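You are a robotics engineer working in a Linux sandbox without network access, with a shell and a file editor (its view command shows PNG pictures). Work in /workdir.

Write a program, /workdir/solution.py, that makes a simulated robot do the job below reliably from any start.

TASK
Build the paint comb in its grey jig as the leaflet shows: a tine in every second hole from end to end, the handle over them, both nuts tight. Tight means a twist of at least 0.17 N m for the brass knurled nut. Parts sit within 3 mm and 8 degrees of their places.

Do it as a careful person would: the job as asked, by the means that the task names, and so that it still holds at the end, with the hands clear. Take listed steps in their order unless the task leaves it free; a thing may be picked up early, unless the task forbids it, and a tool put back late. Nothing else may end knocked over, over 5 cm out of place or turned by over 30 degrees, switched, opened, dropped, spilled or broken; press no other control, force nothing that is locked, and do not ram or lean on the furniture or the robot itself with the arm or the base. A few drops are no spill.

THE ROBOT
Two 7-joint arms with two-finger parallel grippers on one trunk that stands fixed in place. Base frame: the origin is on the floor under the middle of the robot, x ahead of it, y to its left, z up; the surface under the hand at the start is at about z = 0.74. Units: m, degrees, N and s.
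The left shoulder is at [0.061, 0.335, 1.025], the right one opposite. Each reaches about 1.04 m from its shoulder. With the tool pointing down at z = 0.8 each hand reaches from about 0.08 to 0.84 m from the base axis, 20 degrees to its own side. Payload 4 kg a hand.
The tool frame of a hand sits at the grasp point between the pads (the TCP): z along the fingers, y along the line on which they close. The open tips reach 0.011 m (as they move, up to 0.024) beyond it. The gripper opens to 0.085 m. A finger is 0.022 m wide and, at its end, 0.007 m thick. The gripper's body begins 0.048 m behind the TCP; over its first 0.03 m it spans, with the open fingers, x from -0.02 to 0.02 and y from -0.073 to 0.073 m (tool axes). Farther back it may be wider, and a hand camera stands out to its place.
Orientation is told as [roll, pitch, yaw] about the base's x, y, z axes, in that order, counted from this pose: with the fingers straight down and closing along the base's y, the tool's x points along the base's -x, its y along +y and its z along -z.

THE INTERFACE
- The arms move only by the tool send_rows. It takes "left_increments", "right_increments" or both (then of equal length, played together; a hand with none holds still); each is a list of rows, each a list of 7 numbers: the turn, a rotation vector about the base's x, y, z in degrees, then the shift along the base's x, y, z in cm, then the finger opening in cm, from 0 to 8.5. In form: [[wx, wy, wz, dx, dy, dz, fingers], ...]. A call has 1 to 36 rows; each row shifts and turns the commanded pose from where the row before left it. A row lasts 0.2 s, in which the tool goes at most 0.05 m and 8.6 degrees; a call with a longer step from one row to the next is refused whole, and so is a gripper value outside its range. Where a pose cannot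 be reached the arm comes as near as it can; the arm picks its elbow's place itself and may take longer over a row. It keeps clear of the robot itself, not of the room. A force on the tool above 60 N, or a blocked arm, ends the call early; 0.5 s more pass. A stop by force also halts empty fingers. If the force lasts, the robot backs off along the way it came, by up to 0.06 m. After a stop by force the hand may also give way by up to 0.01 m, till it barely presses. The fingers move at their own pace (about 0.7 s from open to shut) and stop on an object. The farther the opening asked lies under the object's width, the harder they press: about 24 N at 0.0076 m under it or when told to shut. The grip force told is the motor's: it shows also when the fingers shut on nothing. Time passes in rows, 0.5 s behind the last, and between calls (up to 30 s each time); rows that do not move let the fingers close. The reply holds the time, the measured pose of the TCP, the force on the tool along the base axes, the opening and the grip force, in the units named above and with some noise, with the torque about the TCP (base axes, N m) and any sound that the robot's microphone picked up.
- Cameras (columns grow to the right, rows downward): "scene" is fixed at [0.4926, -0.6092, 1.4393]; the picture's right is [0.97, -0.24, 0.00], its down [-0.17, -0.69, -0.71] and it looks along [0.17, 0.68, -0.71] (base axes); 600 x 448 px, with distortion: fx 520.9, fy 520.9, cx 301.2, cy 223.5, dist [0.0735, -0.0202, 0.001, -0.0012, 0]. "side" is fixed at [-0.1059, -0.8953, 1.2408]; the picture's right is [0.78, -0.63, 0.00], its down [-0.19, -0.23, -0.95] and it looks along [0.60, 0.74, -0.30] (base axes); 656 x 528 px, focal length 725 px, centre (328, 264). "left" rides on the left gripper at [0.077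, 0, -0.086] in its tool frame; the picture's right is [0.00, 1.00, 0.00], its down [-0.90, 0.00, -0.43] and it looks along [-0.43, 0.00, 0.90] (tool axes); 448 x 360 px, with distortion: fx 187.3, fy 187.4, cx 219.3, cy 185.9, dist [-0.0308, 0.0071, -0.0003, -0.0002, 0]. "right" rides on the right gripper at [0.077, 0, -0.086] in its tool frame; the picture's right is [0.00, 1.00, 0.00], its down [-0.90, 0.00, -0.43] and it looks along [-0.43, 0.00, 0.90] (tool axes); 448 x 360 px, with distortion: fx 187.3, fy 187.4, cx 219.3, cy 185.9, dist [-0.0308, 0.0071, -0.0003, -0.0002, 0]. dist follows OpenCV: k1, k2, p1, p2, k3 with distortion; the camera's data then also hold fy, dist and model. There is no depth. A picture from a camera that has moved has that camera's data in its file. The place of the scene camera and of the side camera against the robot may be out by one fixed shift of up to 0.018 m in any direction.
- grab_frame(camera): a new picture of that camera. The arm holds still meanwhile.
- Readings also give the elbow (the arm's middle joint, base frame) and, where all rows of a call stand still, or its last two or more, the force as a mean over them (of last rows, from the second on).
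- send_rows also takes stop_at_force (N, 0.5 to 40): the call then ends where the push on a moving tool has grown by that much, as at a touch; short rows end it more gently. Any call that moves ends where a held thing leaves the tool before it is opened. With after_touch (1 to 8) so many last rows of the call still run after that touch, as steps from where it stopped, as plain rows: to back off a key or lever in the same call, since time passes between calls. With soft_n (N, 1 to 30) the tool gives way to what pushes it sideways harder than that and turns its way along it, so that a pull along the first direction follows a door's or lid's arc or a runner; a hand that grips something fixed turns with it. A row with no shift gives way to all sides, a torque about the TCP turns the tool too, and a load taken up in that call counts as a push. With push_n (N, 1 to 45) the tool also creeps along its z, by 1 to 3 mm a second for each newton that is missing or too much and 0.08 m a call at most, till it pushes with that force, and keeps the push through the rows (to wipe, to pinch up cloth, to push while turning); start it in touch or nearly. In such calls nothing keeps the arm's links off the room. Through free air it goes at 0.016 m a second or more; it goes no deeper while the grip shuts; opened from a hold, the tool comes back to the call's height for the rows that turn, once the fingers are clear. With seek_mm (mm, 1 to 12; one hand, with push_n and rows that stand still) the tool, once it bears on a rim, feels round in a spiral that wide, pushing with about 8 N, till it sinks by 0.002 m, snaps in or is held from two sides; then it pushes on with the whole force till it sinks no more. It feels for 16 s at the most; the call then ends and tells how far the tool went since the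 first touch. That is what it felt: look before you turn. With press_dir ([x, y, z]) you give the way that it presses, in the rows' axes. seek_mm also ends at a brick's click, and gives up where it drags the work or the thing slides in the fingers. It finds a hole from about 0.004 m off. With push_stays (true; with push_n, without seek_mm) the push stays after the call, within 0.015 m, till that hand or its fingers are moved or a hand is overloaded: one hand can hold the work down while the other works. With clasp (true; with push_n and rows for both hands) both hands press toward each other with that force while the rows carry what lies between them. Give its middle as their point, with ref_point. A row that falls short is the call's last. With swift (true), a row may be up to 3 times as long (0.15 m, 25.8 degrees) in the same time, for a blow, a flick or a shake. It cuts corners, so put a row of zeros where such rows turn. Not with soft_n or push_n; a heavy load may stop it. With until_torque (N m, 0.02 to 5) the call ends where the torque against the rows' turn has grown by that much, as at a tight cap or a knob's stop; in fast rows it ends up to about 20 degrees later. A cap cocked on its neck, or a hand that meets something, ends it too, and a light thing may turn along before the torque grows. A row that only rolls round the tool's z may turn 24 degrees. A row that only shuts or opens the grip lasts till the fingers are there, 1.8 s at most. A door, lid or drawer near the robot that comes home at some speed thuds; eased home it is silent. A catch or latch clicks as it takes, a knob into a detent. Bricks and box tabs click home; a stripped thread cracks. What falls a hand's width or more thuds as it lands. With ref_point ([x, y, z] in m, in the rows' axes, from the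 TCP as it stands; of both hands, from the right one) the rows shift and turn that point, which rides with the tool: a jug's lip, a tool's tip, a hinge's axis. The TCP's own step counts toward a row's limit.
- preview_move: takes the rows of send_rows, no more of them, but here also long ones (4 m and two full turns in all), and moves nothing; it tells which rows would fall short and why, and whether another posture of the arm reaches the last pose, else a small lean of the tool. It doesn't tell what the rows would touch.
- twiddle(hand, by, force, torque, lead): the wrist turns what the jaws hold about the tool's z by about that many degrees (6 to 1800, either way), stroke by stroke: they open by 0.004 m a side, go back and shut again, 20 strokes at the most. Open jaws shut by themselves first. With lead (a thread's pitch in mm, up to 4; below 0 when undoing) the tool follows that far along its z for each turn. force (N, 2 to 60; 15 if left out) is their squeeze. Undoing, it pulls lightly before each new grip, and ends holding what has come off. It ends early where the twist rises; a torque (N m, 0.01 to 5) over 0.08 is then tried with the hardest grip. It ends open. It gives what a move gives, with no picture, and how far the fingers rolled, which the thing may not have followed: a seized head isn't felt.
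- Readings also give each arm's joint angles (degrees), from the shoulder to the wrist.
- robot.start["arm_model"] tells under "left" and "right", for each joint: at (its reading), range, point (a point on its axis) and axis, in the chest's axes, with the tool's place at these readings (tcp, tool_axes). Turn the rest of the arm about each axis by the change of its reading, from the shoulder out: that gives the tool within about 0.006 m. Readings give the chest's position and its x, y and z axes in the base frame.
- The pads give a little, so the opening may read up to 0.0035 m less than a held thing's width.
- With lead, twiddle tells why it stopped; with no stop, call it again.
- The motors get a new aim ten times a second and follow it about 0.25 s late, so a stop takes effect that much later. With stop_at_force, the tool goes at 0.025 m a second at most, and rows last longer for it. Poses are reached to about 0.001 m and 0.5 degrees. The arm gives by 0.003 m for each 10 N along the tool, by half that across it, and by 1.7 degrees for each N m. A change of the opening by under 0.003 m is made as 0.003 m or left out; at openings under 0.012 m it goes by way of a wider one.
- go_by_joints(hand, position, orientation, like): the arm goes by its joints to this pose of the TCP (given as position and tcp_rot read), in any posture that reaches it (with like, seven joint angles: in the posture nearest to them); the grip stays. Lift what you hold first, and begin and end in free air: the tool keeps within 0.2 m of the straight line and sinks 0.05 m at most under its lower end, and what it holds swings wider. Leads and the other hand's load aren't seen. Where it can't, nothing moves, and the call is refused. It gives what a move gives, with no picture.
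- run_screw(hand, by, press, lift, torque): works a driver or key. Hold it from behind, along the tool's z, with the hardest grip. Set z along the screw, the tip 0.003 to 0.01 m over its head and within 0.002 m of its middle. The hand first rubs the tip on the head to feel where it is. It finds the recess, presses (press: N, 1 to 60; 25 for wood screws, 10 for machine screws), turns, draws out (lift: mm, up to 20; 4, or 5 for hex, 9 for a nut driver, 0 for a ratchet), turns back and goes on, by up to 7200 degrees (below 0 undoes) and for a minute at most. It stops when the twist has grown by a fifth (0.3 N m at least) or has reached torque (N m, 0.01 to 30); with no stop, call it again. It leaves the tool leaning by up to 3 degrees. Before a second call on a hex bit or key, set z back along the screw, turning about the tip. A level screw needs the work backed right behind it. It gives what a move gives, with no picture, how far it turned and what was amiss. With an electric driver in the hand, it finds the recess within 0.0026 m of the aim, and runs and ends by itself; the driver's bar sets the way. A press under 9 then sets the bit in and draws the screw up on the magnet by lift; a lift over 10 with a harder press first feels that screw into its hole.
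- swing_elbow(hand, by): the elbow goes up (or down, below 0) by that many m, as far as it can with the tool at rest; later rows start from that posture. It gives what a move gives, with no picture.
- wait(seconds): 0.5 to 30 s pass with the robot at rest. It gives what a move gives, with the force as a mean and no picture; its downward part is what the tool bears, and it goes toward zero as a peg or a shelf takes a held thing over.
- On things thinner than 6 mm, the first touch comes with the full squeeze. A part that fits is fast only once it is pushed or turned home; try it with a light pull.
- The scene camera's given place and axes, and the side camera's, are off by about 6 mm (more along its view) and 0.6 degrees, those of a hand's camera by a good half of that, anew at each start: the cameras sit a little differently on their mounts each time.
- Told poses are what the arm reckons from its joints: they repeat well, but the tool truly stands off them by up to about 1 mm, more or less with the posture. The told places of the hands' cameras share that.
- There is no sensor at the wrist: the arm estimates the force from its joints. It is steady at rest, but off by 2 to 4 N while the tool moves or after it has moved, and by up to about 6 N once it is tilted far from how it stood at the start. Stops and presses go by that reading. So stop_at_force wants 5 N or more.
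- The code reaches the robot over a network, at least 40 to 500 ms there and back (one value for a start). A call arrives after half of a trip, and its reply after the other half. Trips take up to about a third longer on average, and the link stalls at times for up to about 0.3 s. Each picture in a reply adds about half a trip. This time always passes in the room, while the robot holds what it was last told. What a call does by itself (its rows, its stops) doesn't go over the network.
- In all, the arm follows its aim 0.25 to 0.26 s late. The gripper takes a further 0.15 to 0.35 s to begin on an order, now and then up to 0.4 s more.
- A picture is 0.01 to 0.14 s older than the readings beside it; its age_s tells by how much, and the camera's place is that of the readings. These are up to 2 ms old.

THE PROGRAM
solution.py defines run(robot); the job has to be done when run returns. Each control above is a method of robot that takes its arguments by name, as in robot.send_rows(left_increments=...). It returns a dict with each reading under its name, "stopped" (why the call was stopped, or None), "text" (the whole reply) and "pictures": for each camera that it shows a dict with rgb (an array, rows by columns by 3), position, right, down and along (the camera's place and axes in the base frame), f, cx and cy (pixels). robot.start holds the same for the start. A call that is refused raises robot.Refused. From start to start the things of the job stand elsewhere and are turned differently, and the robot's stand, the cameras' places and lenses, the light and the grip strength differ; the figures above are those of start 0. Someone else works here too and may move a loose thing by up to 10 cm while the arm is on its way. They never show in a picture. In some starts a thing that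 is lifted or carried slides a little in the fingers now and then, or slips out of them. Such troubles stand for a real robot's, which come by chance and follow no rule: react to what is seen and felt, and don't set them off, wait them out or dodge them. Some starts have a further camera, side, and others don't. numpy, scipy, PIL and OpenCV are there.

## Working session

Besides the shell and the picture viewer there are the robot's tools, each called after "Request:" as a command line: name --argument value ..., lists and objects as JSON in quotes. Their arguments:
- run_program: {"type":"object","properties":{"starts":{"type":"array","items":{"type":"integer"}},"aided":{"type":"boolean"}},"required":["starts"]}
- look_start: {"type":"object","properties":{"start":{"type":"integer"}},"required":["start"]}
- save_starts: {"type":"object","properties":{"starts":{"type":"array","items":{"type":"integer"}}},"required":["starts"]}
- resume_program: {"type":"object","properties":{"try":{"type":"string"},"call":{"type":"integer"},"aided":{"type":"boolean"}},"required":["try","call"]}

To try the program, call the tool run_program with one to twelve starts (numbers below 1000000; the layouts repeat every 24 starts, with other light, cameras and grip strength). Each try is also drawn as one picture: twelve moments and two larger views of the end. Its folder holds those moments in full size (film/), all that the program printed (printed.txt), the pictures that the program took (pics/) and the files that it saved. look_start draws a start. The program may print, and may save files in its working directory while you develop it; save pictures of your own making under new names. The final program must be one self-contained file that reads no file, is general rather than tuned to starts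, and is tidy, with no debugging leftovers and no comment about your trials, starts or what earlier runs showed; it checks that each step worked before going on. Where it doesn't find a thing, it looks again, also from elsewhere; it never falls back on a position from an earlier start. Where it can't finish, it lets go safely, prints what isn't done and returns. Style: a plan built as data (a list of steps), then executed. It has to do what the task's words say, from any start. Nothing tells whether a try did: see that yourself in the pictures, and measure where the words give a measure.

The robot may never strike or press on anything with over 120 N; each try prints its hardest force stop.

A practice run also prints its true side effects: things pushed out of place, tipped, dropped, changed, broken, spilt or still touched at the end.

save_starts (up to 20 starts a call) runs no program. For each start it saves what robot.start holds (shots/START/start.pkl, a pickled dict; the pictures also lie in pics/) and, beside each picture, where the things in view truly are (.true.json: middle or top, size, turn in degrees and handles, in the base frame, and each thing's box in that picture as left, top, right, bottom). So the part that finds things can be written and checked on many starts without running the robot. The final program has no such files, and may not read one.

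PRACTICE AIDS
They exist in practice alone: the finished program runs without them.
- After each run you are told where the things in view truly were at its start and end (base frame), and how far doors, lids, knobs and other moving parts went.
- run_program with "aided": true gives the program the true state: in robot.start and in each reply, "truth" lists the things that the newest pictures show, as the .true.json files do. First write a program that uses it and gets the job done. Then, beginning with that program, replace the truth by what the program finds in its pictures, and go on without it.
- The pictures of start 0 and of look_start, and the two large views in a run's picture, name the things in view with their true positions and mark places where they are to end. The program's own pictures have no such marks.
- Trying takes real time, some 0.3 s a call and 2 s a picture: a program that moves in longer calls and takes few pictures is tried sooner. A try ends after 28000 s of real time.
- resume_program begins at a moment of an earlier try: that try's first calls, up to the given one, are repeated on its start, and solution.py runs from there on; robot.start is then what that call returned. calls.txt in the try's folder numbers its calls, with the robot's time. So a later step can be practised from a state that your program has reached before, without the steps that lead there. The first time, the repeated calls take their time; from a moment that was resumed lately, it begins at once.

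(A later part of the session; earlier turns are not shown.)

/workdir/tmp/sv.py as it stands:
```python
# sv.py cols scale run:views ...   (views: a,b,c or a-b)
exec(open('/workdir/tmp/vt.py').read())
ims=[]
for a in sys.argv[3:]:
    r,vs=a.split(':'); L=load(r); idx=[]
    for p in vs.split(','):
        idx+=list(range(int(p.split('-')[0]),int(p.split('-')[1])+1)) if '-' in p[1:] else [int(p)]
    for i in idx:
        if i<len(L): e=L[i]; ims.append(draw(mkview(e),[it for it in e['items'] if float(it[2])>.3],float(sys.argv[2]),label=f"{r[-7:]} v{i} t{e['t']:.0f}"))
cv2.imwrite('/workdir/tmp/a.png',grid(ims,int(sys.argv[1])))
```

```bash
cd /workdir; head -50 runs/016_start1/debug.txt | cut -c1-230; echo; grep -v ' view ' runs/016_start0/debug.txt | sed -n '/STEP 6/,$p' | cut -c1-260 | grep -n -i -E 'slip|SETB|held|at bar|left the' | head -20
```

```text
   0.0 #0 STEP 0 look over the tines and nuts
   3.0 #1    l 12 (409.4 480.6 1019.5|82.7 0.1 -0.1) e[-0.6 0.6 -0.5 0.2 0.1 -0.1] F [-1.05, 1.45, -0.19] Tz -0.06 w 0.0853 0.1 j7 114.9  
   4.9 #2    r 6 (578.9 -150.1 1049.5|-5.7 -0.2 -0.1) e[-1.1 -0.1 -0.5 -0.2 -0.2 -0.1] F [-0.79, 1.02, 0.78] Tz 0.08 w 0.0853 0.1 j7 130.5  
   4.9 #3    view 0
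   4.9 #3 find tine [((767.4 -94.9 799.0|0.0 -0.0 0.0), (1.0)), ((718.2 -96.2 799.0|0.0 -0.0 0.0), (1.0)), ((619.7 -98.6 799.0|0.0 -0.0 0.0), (1.0)), ((570.5 -99.6 799.0|0.0 -0.0 0.0), (1.0)), ((668.9 -97.4 799.0|0.0 -0.0 0.0), (1
   4.9 #3 find nut [((706.1 -59.1 749.0|0.0 -0.0 0.0), (0.91)), ((615.1 -168.3 749.0|0.0 -0.0 0.0), (1.0)), ((753.3 -89.7 749.0|0.0 -0.0 0.0), (0.59))]
   4.9 #3 STEP 1 check the right camera
   7.7 #4    r 8 (669.1 -97.2 900.4|-33.6 20.0 0.3) e[0.1 -0.2 0.4 -0.1 -0.0 0.3] F [-1.27, 1.51, -0.01] Tz 0.2 w 0.0853 0.0 j7 88.7  
   7.7 #5    view 1
   7.7 #5 find tine [((574.5 -100.2 799.0|0.0 -0.0 0.0), (1.0)), ((623.8 -98.7 799.0|0.0 -0.0 0.0), (1.0)), ((673.0 -97.4 799.0|0.0 -0.0 0.0), (1.0)), ((722.1 -96.1 799.0|0.0 -0.0 0.0), (1.0)), ((771.0 -95.2 799.0|0.0 -0.0 0.0), (
  11.6 #6    r 14 (644.9 -162.5 930.3|-114.1 -20.0 -0.7) e[-0.1 -0.5 0.3 -0.1 -0.0 -0.7] F [-0.87, 1.47, 0.0] Tz -0.04 w 0.0853 0.0 j7 38.0  
  11.6 #7    view 2
  11.6 #7 find tine [((773.3 -96.8 799.0|0.0 -0.0 0.0), (1.0)), ((723.3 -98.0 799.0|0.0 -0.0 0.0), (1.0)), ((574.8 -101.6 799.0|0.0 -0.0 0.0), (1.0)), ((624.7 -100.4 799.0|0.0 -0.0 0.0), (1.0)), ((673.9 -99.0 799.0|0.0 -0.0 0.0), 
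  15.2 #8    r 13 (674.4 -98.8 890.1|165.8 -0.1 -0.2) e[0.4 0.2 0.1 -0.2 -0.1 -0.2] F [-1.49, 1.17, 0.28] Tz 0.02 w 0.0853 0.0 j7 -42.4  
  15.2 #9    view 3
  15.2 #9 find tine [((672.0 -100.8 799.0|0.0 -0.0 0.0), (1.0)), ((623.0 -102.1 799.0|0.0 -0.0 0.0), (1.0)), ((574.0 -103.2 799.0|0.0 -0.0 0.0), (1.0)), ((721.3 -99.4 799.0|0.0 -0.0 0.0), (1.0)), ((770.6 -98.2 799.0|0.0 -0.0 0.0),
  18.7 #10    r 12 (671.4 -51.2 939.8|91.1 -0.1 -0.2) e[0.4 -0.2 -0.2 0.1 -0.1 -0.2] F [-0.62, 1.03, 1.74] Tz -0.08 w 0.0853 0.0 j7 -115.5  
  18.7 #11    view 4
  18.7 #11 find tine [((769.3 -97.0 799.0|0.0 -0.0 0.0), (1.0)), ((719.7 -98.1 799.0|0.0 -0.0 0.0), (1.0)), ((571.2 -101.8 799.0|0.0 -0.0 0.0), (1.0)), ((621.2 -100.6 799.0|0.0 -0.0 0.0), (1.0)), ((670.3 -99.1 799.0|0.0 -0.0 0.0),
  18.7 #11 mount right (-1.6 -0.9 -1.0|-0.0 0.0 -0.4) 0.16 20
  18.7 #11 find tine [((771.4 -96.6 799.0|0.0 -0.0 0.0), (1.0)), ((572.7 -101.5 799.0|0.0 -0.0 0.0), (1.0)), ((721.7 -97.8 799.0|0.0 -0.0 0.0), (1.0)), ((622.8 -100.3 799.0|0.0 -0.0 0.0), (1.0)), ((672.1 -98.8 799.0|0.0 -0.0 0.0),
  18.7 #11 find nut [((617.1 -170.1 749.0|0.0 -0.0 0.0), (1.0)), ((709.1 -59.9 749.0|0.0 -0.0 0.0), (1.0))]
  18.7 #11 STEP 2 note how the rack stands
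  18.7 #11 STEP 3 look over the bar and handle
  22.9 #12    r 15 (410.1 -480.7 1020.7|43.5 -0.0 -0.1) e[0.1 -0.7 0.7 0.0 0.0 -0.1] F [-1.62, 1.07, 0.11] Tz -0.05 w 0.0853 0.1 j7 -111.2  
  25.5 #13    l 9 (591.1 358.9 1049.1|27.5 -0.0 0.1) e[1.1 -1.1 -0.9 0.0 -0.0 0.1] F [0.38, 0.79, 0.37] Tz -0.04 w 0.0853 0.0 j7 142.5  
  25.5 #14    view 5
  25.5 #14 find bar [((657.7 419.7 751.0|166.7 -0.4 -0.0), (0.94)), ((605.7 431.1 753.3|166.6 -0.2 -0.0), (0.69)), ((691.9 411.8 749.9|166.6 0.6 0.0), (0.77))]
  25.5 #14 find handle [((610.7 570.1 745.9|2.4 2.4 0.0), (0.86)), ((676.4 562.3 762.0|177.7 1.9 -0.0), (0.34))]
  25.5 #14 STEP 4 find the jig
  27.3 #15    l 3 (590.3 360.2 1050.6|27.5 0.1 0.0) e[0.3 0.2 0.6 0.0 0.1 0.0] F [-0.68, 0.56, -0.31] Tz -0.1 w 0.0853 0.0 j7 142.6  
  27.3 #16    view 6
  27.3 #16 find jig [((675.1 145.6 740.0|90.0 -0.0 0.0), (1.0)), ((675.1 60.7 740.0|89.9 -0.0 0.0), (0.7)), ((675.1 243.8 740.0|90.1 -0.0 0.0), (0.5))]
  27.3 #16 STEP 5 check the left camera
  30.0 #17    l 8 (657.7 419.7 899.8|63.4 20.0 -0.3) e[-0.3 -0.3 -0.2 0.4 -0.0 -0.3] F [-0.32, 1.89, -0.2] Tz 0.04 w 0.0853 0.0 j7 96.1  
  30.0 #18    view 7
  30.0 #18 find bar [((659.6 417.9 751.0|167.1 0.4 0.0), (0.98)), ((732.1 400.8 751.8|166.9 -0.2 -0.0), (0.57)), ((608.5 429.4 751.5|167.0 -0.2 -0.0), (0.67))]
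  34.0 #19    l 14 (604.2 460.0 929.7|142.7 -20.0 0.4) e[0.2 0.0 -0.3 -0.3 0.0 0.4] F [-1.32, 0.08, 1.15] Tz 0.0 w 0.0853 0.0 j7 63.6  
  34.0 #20    view 8
  34.0 #20 find bar [((664.6 421.8 753.8|166.9 -0.3 -0.0), (0.98)), ((737.3 404.9 754.0|167.0 -0.0 -0.0), (0.59)), ((594.1 438.0 753.2|167.0 -0.0 -0.0), (0.57))]
  37.7 #21    l 13 (664.5 420.9 889.5|-136.8 -0.0 -0.1) e[-0.5 -1.1 -0.5 0.2 0.0 -0.1] F [-1.0, 1.02, -0.16] Tz 0.0 w 0.0853 0.0 j7 -28.0  
  37.7 #22    view 9
  37.7 #22 find bar [((664.4 426.8 753.2|167.0 -0.3 -0.0), (0.99)), ((730.3 411.5 753.5|166.9 -0.1 -0.0), (0.57)), ((596.2 442.2 752.8|167.3 -0.4 -0.0), (0.79))]
  41.4 #23    l 13 (689.2 383.8 940.4|-61.5 -0.1 -0.1) e[1.2 0.8 0.4 0.0 -0.1 -0.1] F [-0.86, 0.49, -0.31] Tz -0.02 w 0.0853 0.0 j7 -102.3  
  41.4 #24    view 10
  41.4 #24 find bar [((658.4 427.0 752.5|167.0 -0.3 -0.0), (0.98)), ((725.7 410.3 746.4|167.0 -0.1 -0.0), (0.58)), ((591.3 441.4 746.1|167.0 0.1 0.0), (0.63))]
  41.4 #24 mount left (0.6 1.9 5.6|0.1 -0.0 -0.2) 0.07 12
  41.4 #24 find bar [((661.4 423.1 748.3|166.9 -0.4 -0.0), (0.98)), ((728.0 406.5 742.7|167.0 -0.8 -0.0), (0.58)), ((593.6 437.6 741.8|166.9 -0.1 -0.0), (0.6))]
  41.4 #24 find handle []
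  41.4 #24 STEP 6 lay the bar in the jig

8:  48.5 #30 at bar (577.4 227.4 748.3|7.3 0.3 0.0) 0.98 off (0.4 0.5 1.5|0.3 0.4 0.2)
10:  50.0 #32 held bar (0.4 0.9 -0.7|-0.2 0.5 0.0) 0.97 abs (0.7 0.9 -28.2|0.1 0.9 -0.1)
13:  56.0 #35 held bar (0.1 0.0 -1.5|0.0 0.6 -0.0) 1.0 abs (0.8 0.9 -29.7|0.1 1.5 -0.1)
16:  58.1 #37 held bar (-0.2 -0.5 -0.0|-0.0 -0.0 -0.0) 0.98 abs (0.6 0.4 -29.8|0.0 1.5 -0.1)
19:  60.9 #39 held bar (-0.2 -0.4 0.1|0.1 -0.4 0.0) 0.96 abs (0.4 -0.1 -29.7|0.1 1.1 -0.1)
22:  64.2 #41 held bar (0.0 0.5 -0.0|-0.0 0.3 -0.0) 1.0 abs (0.4 0.4 -29.7|0.1 1.4 -0.1)
25:  66.2 #43 held bar (0.5 0.1 -0.2|-0.1 0.1 -0.0) 0.99 abs (0.9 0.5 -29.9|0.1 1.5 -0.1)
28:  69.1 #45 held bar (-0.5 -0.8 0.3|0.0 -0.4 0.0) 0.95 abs (0.4 -0.3 -29.6|0.1 1.1 -0.1)
31:  72.4 #47 held bar (0.2 0.9 -0.3|0.0 0.3 0.0) 1.0 abs (0.6 0.7 -29.9|0.1 1.4 -0.1)
34:  74.4 #49 held bar (0.0 -0.1 0.1|0.0 0.1 0.0) 1.0 abs (0.6 0.6 -29.9|0.1 1.5 -0.1)
37:  77.3 #51 held bar (-0.0 -0.5 0.4|-0.1 -0.4 -0.0) 0.96 abs (0.6 0.1 -29.4|0.1 1.1 -0.1)
40:  80.6 #53 held bar (0.0 0.6 -0.5|0.0 0.3 -0.0) 1.0 abs (0.7 0.6 -29.9|0.1 1.4 -0.1)
43:  82.6 #55 held bar (0.0 0.1 0.5|0.1 0.1 0.0) 0.98 abs (0.6 0.7 -29.4|0.1 1.5 -0.1)
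46:  85.5 #57 held bar (-0.4 -0.9 -0.0|-0.1 -0.3 -0.0) 0.96 abs (0.3 -0.2 -29.4|0.0 1.2 -0.1)
48:  85.5 #57 SETBACK lay the bar in the jig the jig was not seen to stand still
50:  88.8 #59 held bar (0.5 0.9 -0.3|0.1 0.2 0.0) 1.0 abs (0.8 0.7 -29.7|0.1 1.4 -0.1)
53:  90.8 #61 held bar (0.1 0.0 -0.3|-0.0 0.1 -0.0) 1.0 abs (0.9 0.7 -30.0|0.1 1.5 -0.1)
56:  93.6 #63 held bar (-0.9 -0.9 0.6|0.0 -0.4 0.0) 0.96 abs (0.0 -0.2 -29.4|0.1 1.1 -0.1)
59:  96.9 #65 held bar (0.6 0.9 -0.3|-0.0 0.3 -0.0) 1.0 abs (0.6 0.7 -29.7|0.1 1.4 -0.1)
61:  98.6 #66    l 6 (626.4 129.3 1020.1|89.8 0.1 0.0) e[-0.6 0.3 0.1 -0.2 0.1 0.0] F [0.2, -0.3, -0.5] Tz 0.12 w 0.018 0.1 j7 74.9  [heard: thud, stopped in row 5 (left hand): the held thing left the tool; the commanded pose is now the measured one]
```

```bash
cd /workdir; cat > tmp/d.sh <<'E'
#!/bin/bash
# d.sh run from-pattern [n] : trace without view lines
grep -v '   view ' /workdir/runs/$1/debug.txt | sed -n "/$2/,\$p" | head -${3:-40} | sed 's/-0\.0\b/0/g; s/\b0\.0\b/0/g; s/[(]\([0-9.]*\)[)])/\1)/g; s/  */ /g' | cut -c1-${4:-200}
E
chmod +x tmp/d.sh; tmp/d.sh 016_start1 'STEP 6' 26; echo; tmp/d.sh 016_start0 '#66' 34 260; python tmp/sv.py 4 0.9 016_start1:11-15 016_start0:27-29
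```

```text
 41.4 #24 STEP 6 lay the bar in the jig
 41.4 #24 plan bar (661.4 423.1 748.3|166.9 -0.4 0) 2.3 left (661.2 423.1 776.5|166.9 -0.4 0)
 46.6 #25 l 20 (660.9 421.8 870.6|167.1 -0.5 -0.4) e[-0.1 -1.2 0.6 0.1 0 -0.4] F [-0.57, 0.5, 0.43] Tz 0.1 w 0.0418 0 j7 22.0 
 46.6 #26 find bar [((661.4 423.4 748.6|166.8 -0.2 0), 0.98), ((728.9 408.0 745.7|167.2 0 0), 0.76), ((592.8 439.4 747.3|166.9 0.7 0), 0.57)]
 48.5 #27 l 4 (660.9 423.1 821.6|167.1 0 0.4) e[-0.1 0.1 -0.4 0.1 0 0.4] F [-0.17, 0.17, -0.39] Tz -0.03 w 0.0418 0 j7 22.6 
 49.9 #28 l 3 (661.1 422.8 822.1|167.0 -0.2 -0.3) e[0.1 -0.2 0.1 0 -0.2 -0.3] F [-0.63, 0.42, -0.66] Tz -0.11 w 0.0418 0 j7 22.2 
 51.2 #29 l 3 (661.0 423.0 821.7|167.1 0 0.4) e[0 0 -0.3 0.1 0 0.4] F [-0.82, 1.03, 0.49] Tz -0.01 w 0.0418 0.1 j7 22.6 
 54.3 #30 l 12 (661.0 423.3 776.6|167.0 -0.1 -0.2) e[0 0.3 -0.4 0 -0.1 -0.2] F [-1.7, 0.6, 1.7] Tz 0.12 w 0.0418 0.1 j7 22.2 6 
 54.3 #31 at bar (660.8 423.2 748.6|166.8 -0.2 0) 0.98 off (0.2 0.1 0.1|-0.2 -0.1 0.2)
 56.1 #32 l 1 (661.0 423.3 776.7|167.0 -0.1 -0.3) e[0 0.3 -0.3 0 -0.1 -0.3] F [-1.71, 0.64, 1.77] Tz 0.1 w 0.0281 36.6 j7 22.2 
 56.1 #33 held bar (0.1 0.4 -0.1|0 0.3 0) 0.99 abs (0.3 0.4 -28.2|-0.1 0.2 0.3)
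 58.0 #34 l 4 (660.7 423.2 812.0|167.0 -0.1 -0.2) e[-0.3 0.2 0 0 -0.1 -0.2] F [-1.2, 1.1, -1.7] Tz -0.09 w 0.0281 36.2 j7 22.2 
 62.1 #35 l 17 (675.0 205.7 878.4|90.2 -0.3 -0.8) e[0 0.7 -0.6 0.2 -0.3 -0.3] F [-0.69, 1.36, -0.69] Tz 0.05 w 0.0281 37.3 j7 71.0 
 62.1 #36 held bar (0.5 -0.6 -0.6|0 0.2 0) 1.0 abs (0.8 -0.2 -28.8|-0.1 0.4 0.3)
 62.1 #36 find jig []
 64.4 #37 l 6 (674.7 204.8 1021.0|90.2 0.6 0.2) e[-0.3 -1.2 1.0 0.2 0.6 0.2] F [-0.52, 1.21, 0.23] Tz -0.01 w 0.0281 36.1 j7 73.5 
 64.4 #38 held bar (0.1 -0.1 -0.5|0 0.1 0) 1.0 abs (0.9 -0.3 -29.2|-0.1 0.5 0.3)
 64.4 #38 find jig []
 67.5 #39 l 10 (590.2 360.2 1049.8|27.8 -0.1 0.3) e[0.2 0.2 -0.2 0.3 -0.1 0.3] F [-1.21, 0.24, -0.44] Tz 0.04 w 0.0281 36.2 j7 143.7 
 67.5 #40 held bar (1.5 0.3 -1.0|0 0.5 0) 1.0 abs (2.4 -0.1 -30.2|-0.2 1.0 0.3)
 67.5 #40 find jig [((677.8 151.4 740.0|89.9 0 0), 0.94)]
 71.1 #41 l 12 (677.9 210.5 879.9|89.5 -0.9 -0.6) e[-0.1 0.5 -1.1 -0.5 0.1 -0.1] F [-0.9, 0.77, -1.54] Tz 0.07 w 0.0281 36.0 j7 73.3 
 71.1 #42 held bar (-1.5 -0.5 1.5|0 -0.6 0) 1.0 abs (0.8 -0.6 -28.7|-0.2 0.4 0.3)
 71.1 #42 find jig []
 73.4 #43 l 6 (678.2 210.4 1020.6|89.5 -0.3 -0.3) e[0.2 0.4 0.6 0 -0.3 -0.3] F [-0.85, 0.45, 0.29] Tz -0.07 w 0.0281 36.9 j7 75.3 
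 73.4 #44 held bar (0 0.4 0.1|0 0 0) 1.0 abs (0.8 -0.2 -28.7|-0.2 0.4 0.3)

 98.6 #66 l 6 (626.4 129.3 1020.1|89.8 0.1 0) e[-0.6 0.3 0.1 -0.2 0.1 0] F [0.2, -0.3, -0.5] Tz 0.12 w 0.018 0.1 j7 74.9 [heard: thud, stopped in row 5 (left hand): the held thing left the tool; the commanded pose is now the measured one]
 98.6 #66 SETBACK lay the bar in the jig the bar slipped out of the fingers
 101.2 #67 l 10 (590.2 360.3 1050.3|27.4 -0.1 -0.1) e[0.2 0.3 0.3 -0.1 -0.1 -0.1] F [0.16, 0.02, -0.35] Tz -0.01 w 0.018 0 j7 156.1 
 101.2 #68 find bar [((630.3 93.0 773.2|86.1 4.2 -0.1), 0.56), ((635.0 151.7 775.8|84.1 -1.0 0), 0.45)]
 101.2 #68 plan bar (630.3 93.0 773.2|86.1 4.2 -0.1) 3.7 left (630.1 90.9 801.3|86.1 4.2 -0.1)
 104.4 #69 l 12 (630.4 92.2 869.9|85.7 4.1 0.2) e[0.4 1.2 -0.1 -0.3 0.1 0.2] F [0.53, -0.55, -0.81] Tz 0.07 w 0.042 0.1 j7 74.0 
 104.4 #70 find bar [((627.1 78.4 777.2|90.0 14.2 -0.2), 0.98), ((627.2 157.7 794.7|89.9 9.7 -0.2), 0.64), ((627.0 9.9 760.8|89.8 12.4 -0.2), 0.77)]
 106.0 #71 l 4 (627.1 70.9 849.5|90.2 14.0 0) e[0.1 -0.1 0.5 0.2 0 0] F [-0.35, -1.32, -0.66] Tz 0.08 w 0.042 0 j7 63.2 
 107.2 #72 l 3 (627.3 70.6 847.9|90.2 14.0 0) e[0.3 -0.4 -1.1 0.2 0 0] F [-0.24, -0.91, -0.55] Tz 0.01 w 0.042 0.1 j7 63.2 
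 108.4 #73 l 3 (627.5 70.7 849.0|90.2 14.0 0) e[0.5 -0.3 0 0.2 0 0] F [-0.24, -0.43, -1.04] Tz 0.04 w 0.042 0 j7 63.2 
 111.4 #74 l 12 (627.0 70.7 803.9|90.2 14.0 0.1) e[0 -0.3 -0.1 0.2 0 0.1] F [-0.2, -0.7, -1.0] Tz 0.18 w 0.042 0 j7 62.4 6 
 111.4 #75 at bar (626.8 78.5 777.2|90.0 14.2 -0.2) 0.99 off (1.0 0.3 0.4|-0.2 0.2 -0.4)
 112.8 #76 l 1 (627.1 70.7 804.2|90.2 14.0 0) e[0.1 -0.3 0.2 0.2 0 0] F [-0.23, -0.78, -0.85] Tz 0.2 w 0.0281 23.4 j7 62.4 
 112.8 #77 held bar (0.3 0.6 -0.1|0 0.7 0) 0.99 abs (1.3 0.6 -28.2|-0.2 0.8 -0.3)
 114.4 #78 l 4 (627.6 71.1 839.3|90.2 14.0 0.1) e[0.6 0.1 0.3 0.2 0 0.1] F [-0.2, -0.6, -3.0] Tz 0 w 0.0281 23.4 j7 62.8 
 116.8 #79 l 9 (628.3 128.1 879.1|90.6 -0.8 0.6) e[0.3 -0.9 0.1 0.1 0.2 0.1] F [-0.58, -0.08, -2.09] Tz 0.12 w 0.0281 23.1 j7 75.9 
 116.8 #80 held bar (1.0 -0.2 -1.4|0 0.7 0) 1.0 abs (2.4 0.4 -29.5|-0.3 1.5 -0.3)
 116.8 #80 find jig []
 118.8 #81 l 6 (628.2 128.5 1019.2|90.6 0.2 0) e[0.2 0.5 -0.8 0.1 0.2 0] F [-0.59, -0.24, -1.26] Tz -0.11 w 0.0281 22.9 j7 74.0 
 118.8 #82 held bar (0.1 0.2 0.3|0 0 0) 1.0 abs (2.4 0.6 -29.3|-0.3 1.5 -0.3)
 118.8 #82 find jig [((878.6 13.4 740.0|78.5 0 0), 0.36)]
 121.6 #83 l 10 (589.7 360.8 1050.3|28.2 0.2 0.2) e[-0.3 0.8 0.3 0.7 0.2 0.2] F [0.52, -0.07, -1.68] Tz 0.01 w 0.0281 23.2 j7 155.1 
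 121.6 #84 held bar (-0.4 -0.7 0.3|0 -0.5 0) 0.96 abs (2.1 -0.1 -29.0|-0.3 1.0 -0.3)
 121.6 #84 find jig [((627.3 70.1 740.0|90.1 0 0), 0.95), ((627.4 135.1 740.0|90.0 0 0), 0.48), ((884.0 299.4 740.0|-6.9 0 0), 0.65)]
 124.3 #85 l 12 (627.3 128.2 917.7|90.2 -0.8 0.4) e[0.3 -0.8 37.7 -0.3 0.2 -0.1] F [-0.7, -1.1, -1.1] Tz -0.04 w 0.018 0.1 j7 76.3 [heard: thud, stopped in row 9 (left hand): the held thing left the tool; the commanded pose is now the measured one]
 124.3 #85 SETBACK lay the bar in the jig the bar slipped out of the fingers
 125.9 #86 l 5 (627.2 128.2 1020.3|90.3 0.2 -0.1) e[0.2 0.2 0.3 0.3 0.2 -0.1] F [0.93, -0.6, 0.14] Tz -0.03 w 0.018 0 j7 74.2 
 125.9 #87 find bar [((621.8 159.0 798.8|82.5 -0.9 0), 0.98), ((627.7 212.0 785.5|82.8 -2.6 0), 0.71), ((611.0 81.7 792.6|82.1 2.7 -0.1), 0.52)]
 125.9 #87 plan bar (621.8 159.0 798.8|82.5 -0.9 0) inf None None
 125.9 #87 SETBACK lay the bar in the jig the bar is out of reach
 128.8 #88 l 10 (590.5 360.3 1049.6|27.3 -0.1 0) e[0.5 0.3 -0.4 -0.2 -0.1 0] F [0.19, -0.4, -0.86] Tz 0.04 w 0.018 0.1 j7 155.8 
 128.8 #89 find bar [((619.3 142.9 799.8|83.1 4.6 0.2), 0.85), ((627.9 191.1 795.2|81.9 -1.5 0), 0.74), ((641.1 264.3 785.5|81.4 -3.2 -0.1), 0.41)]
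 128.8 #89 plan bar (619.3 142.9 799.8|83.1 4.6 0.2) inf None None
 128.8 #89 SETBACK lay the bar in the jig the bar is out of reach
```

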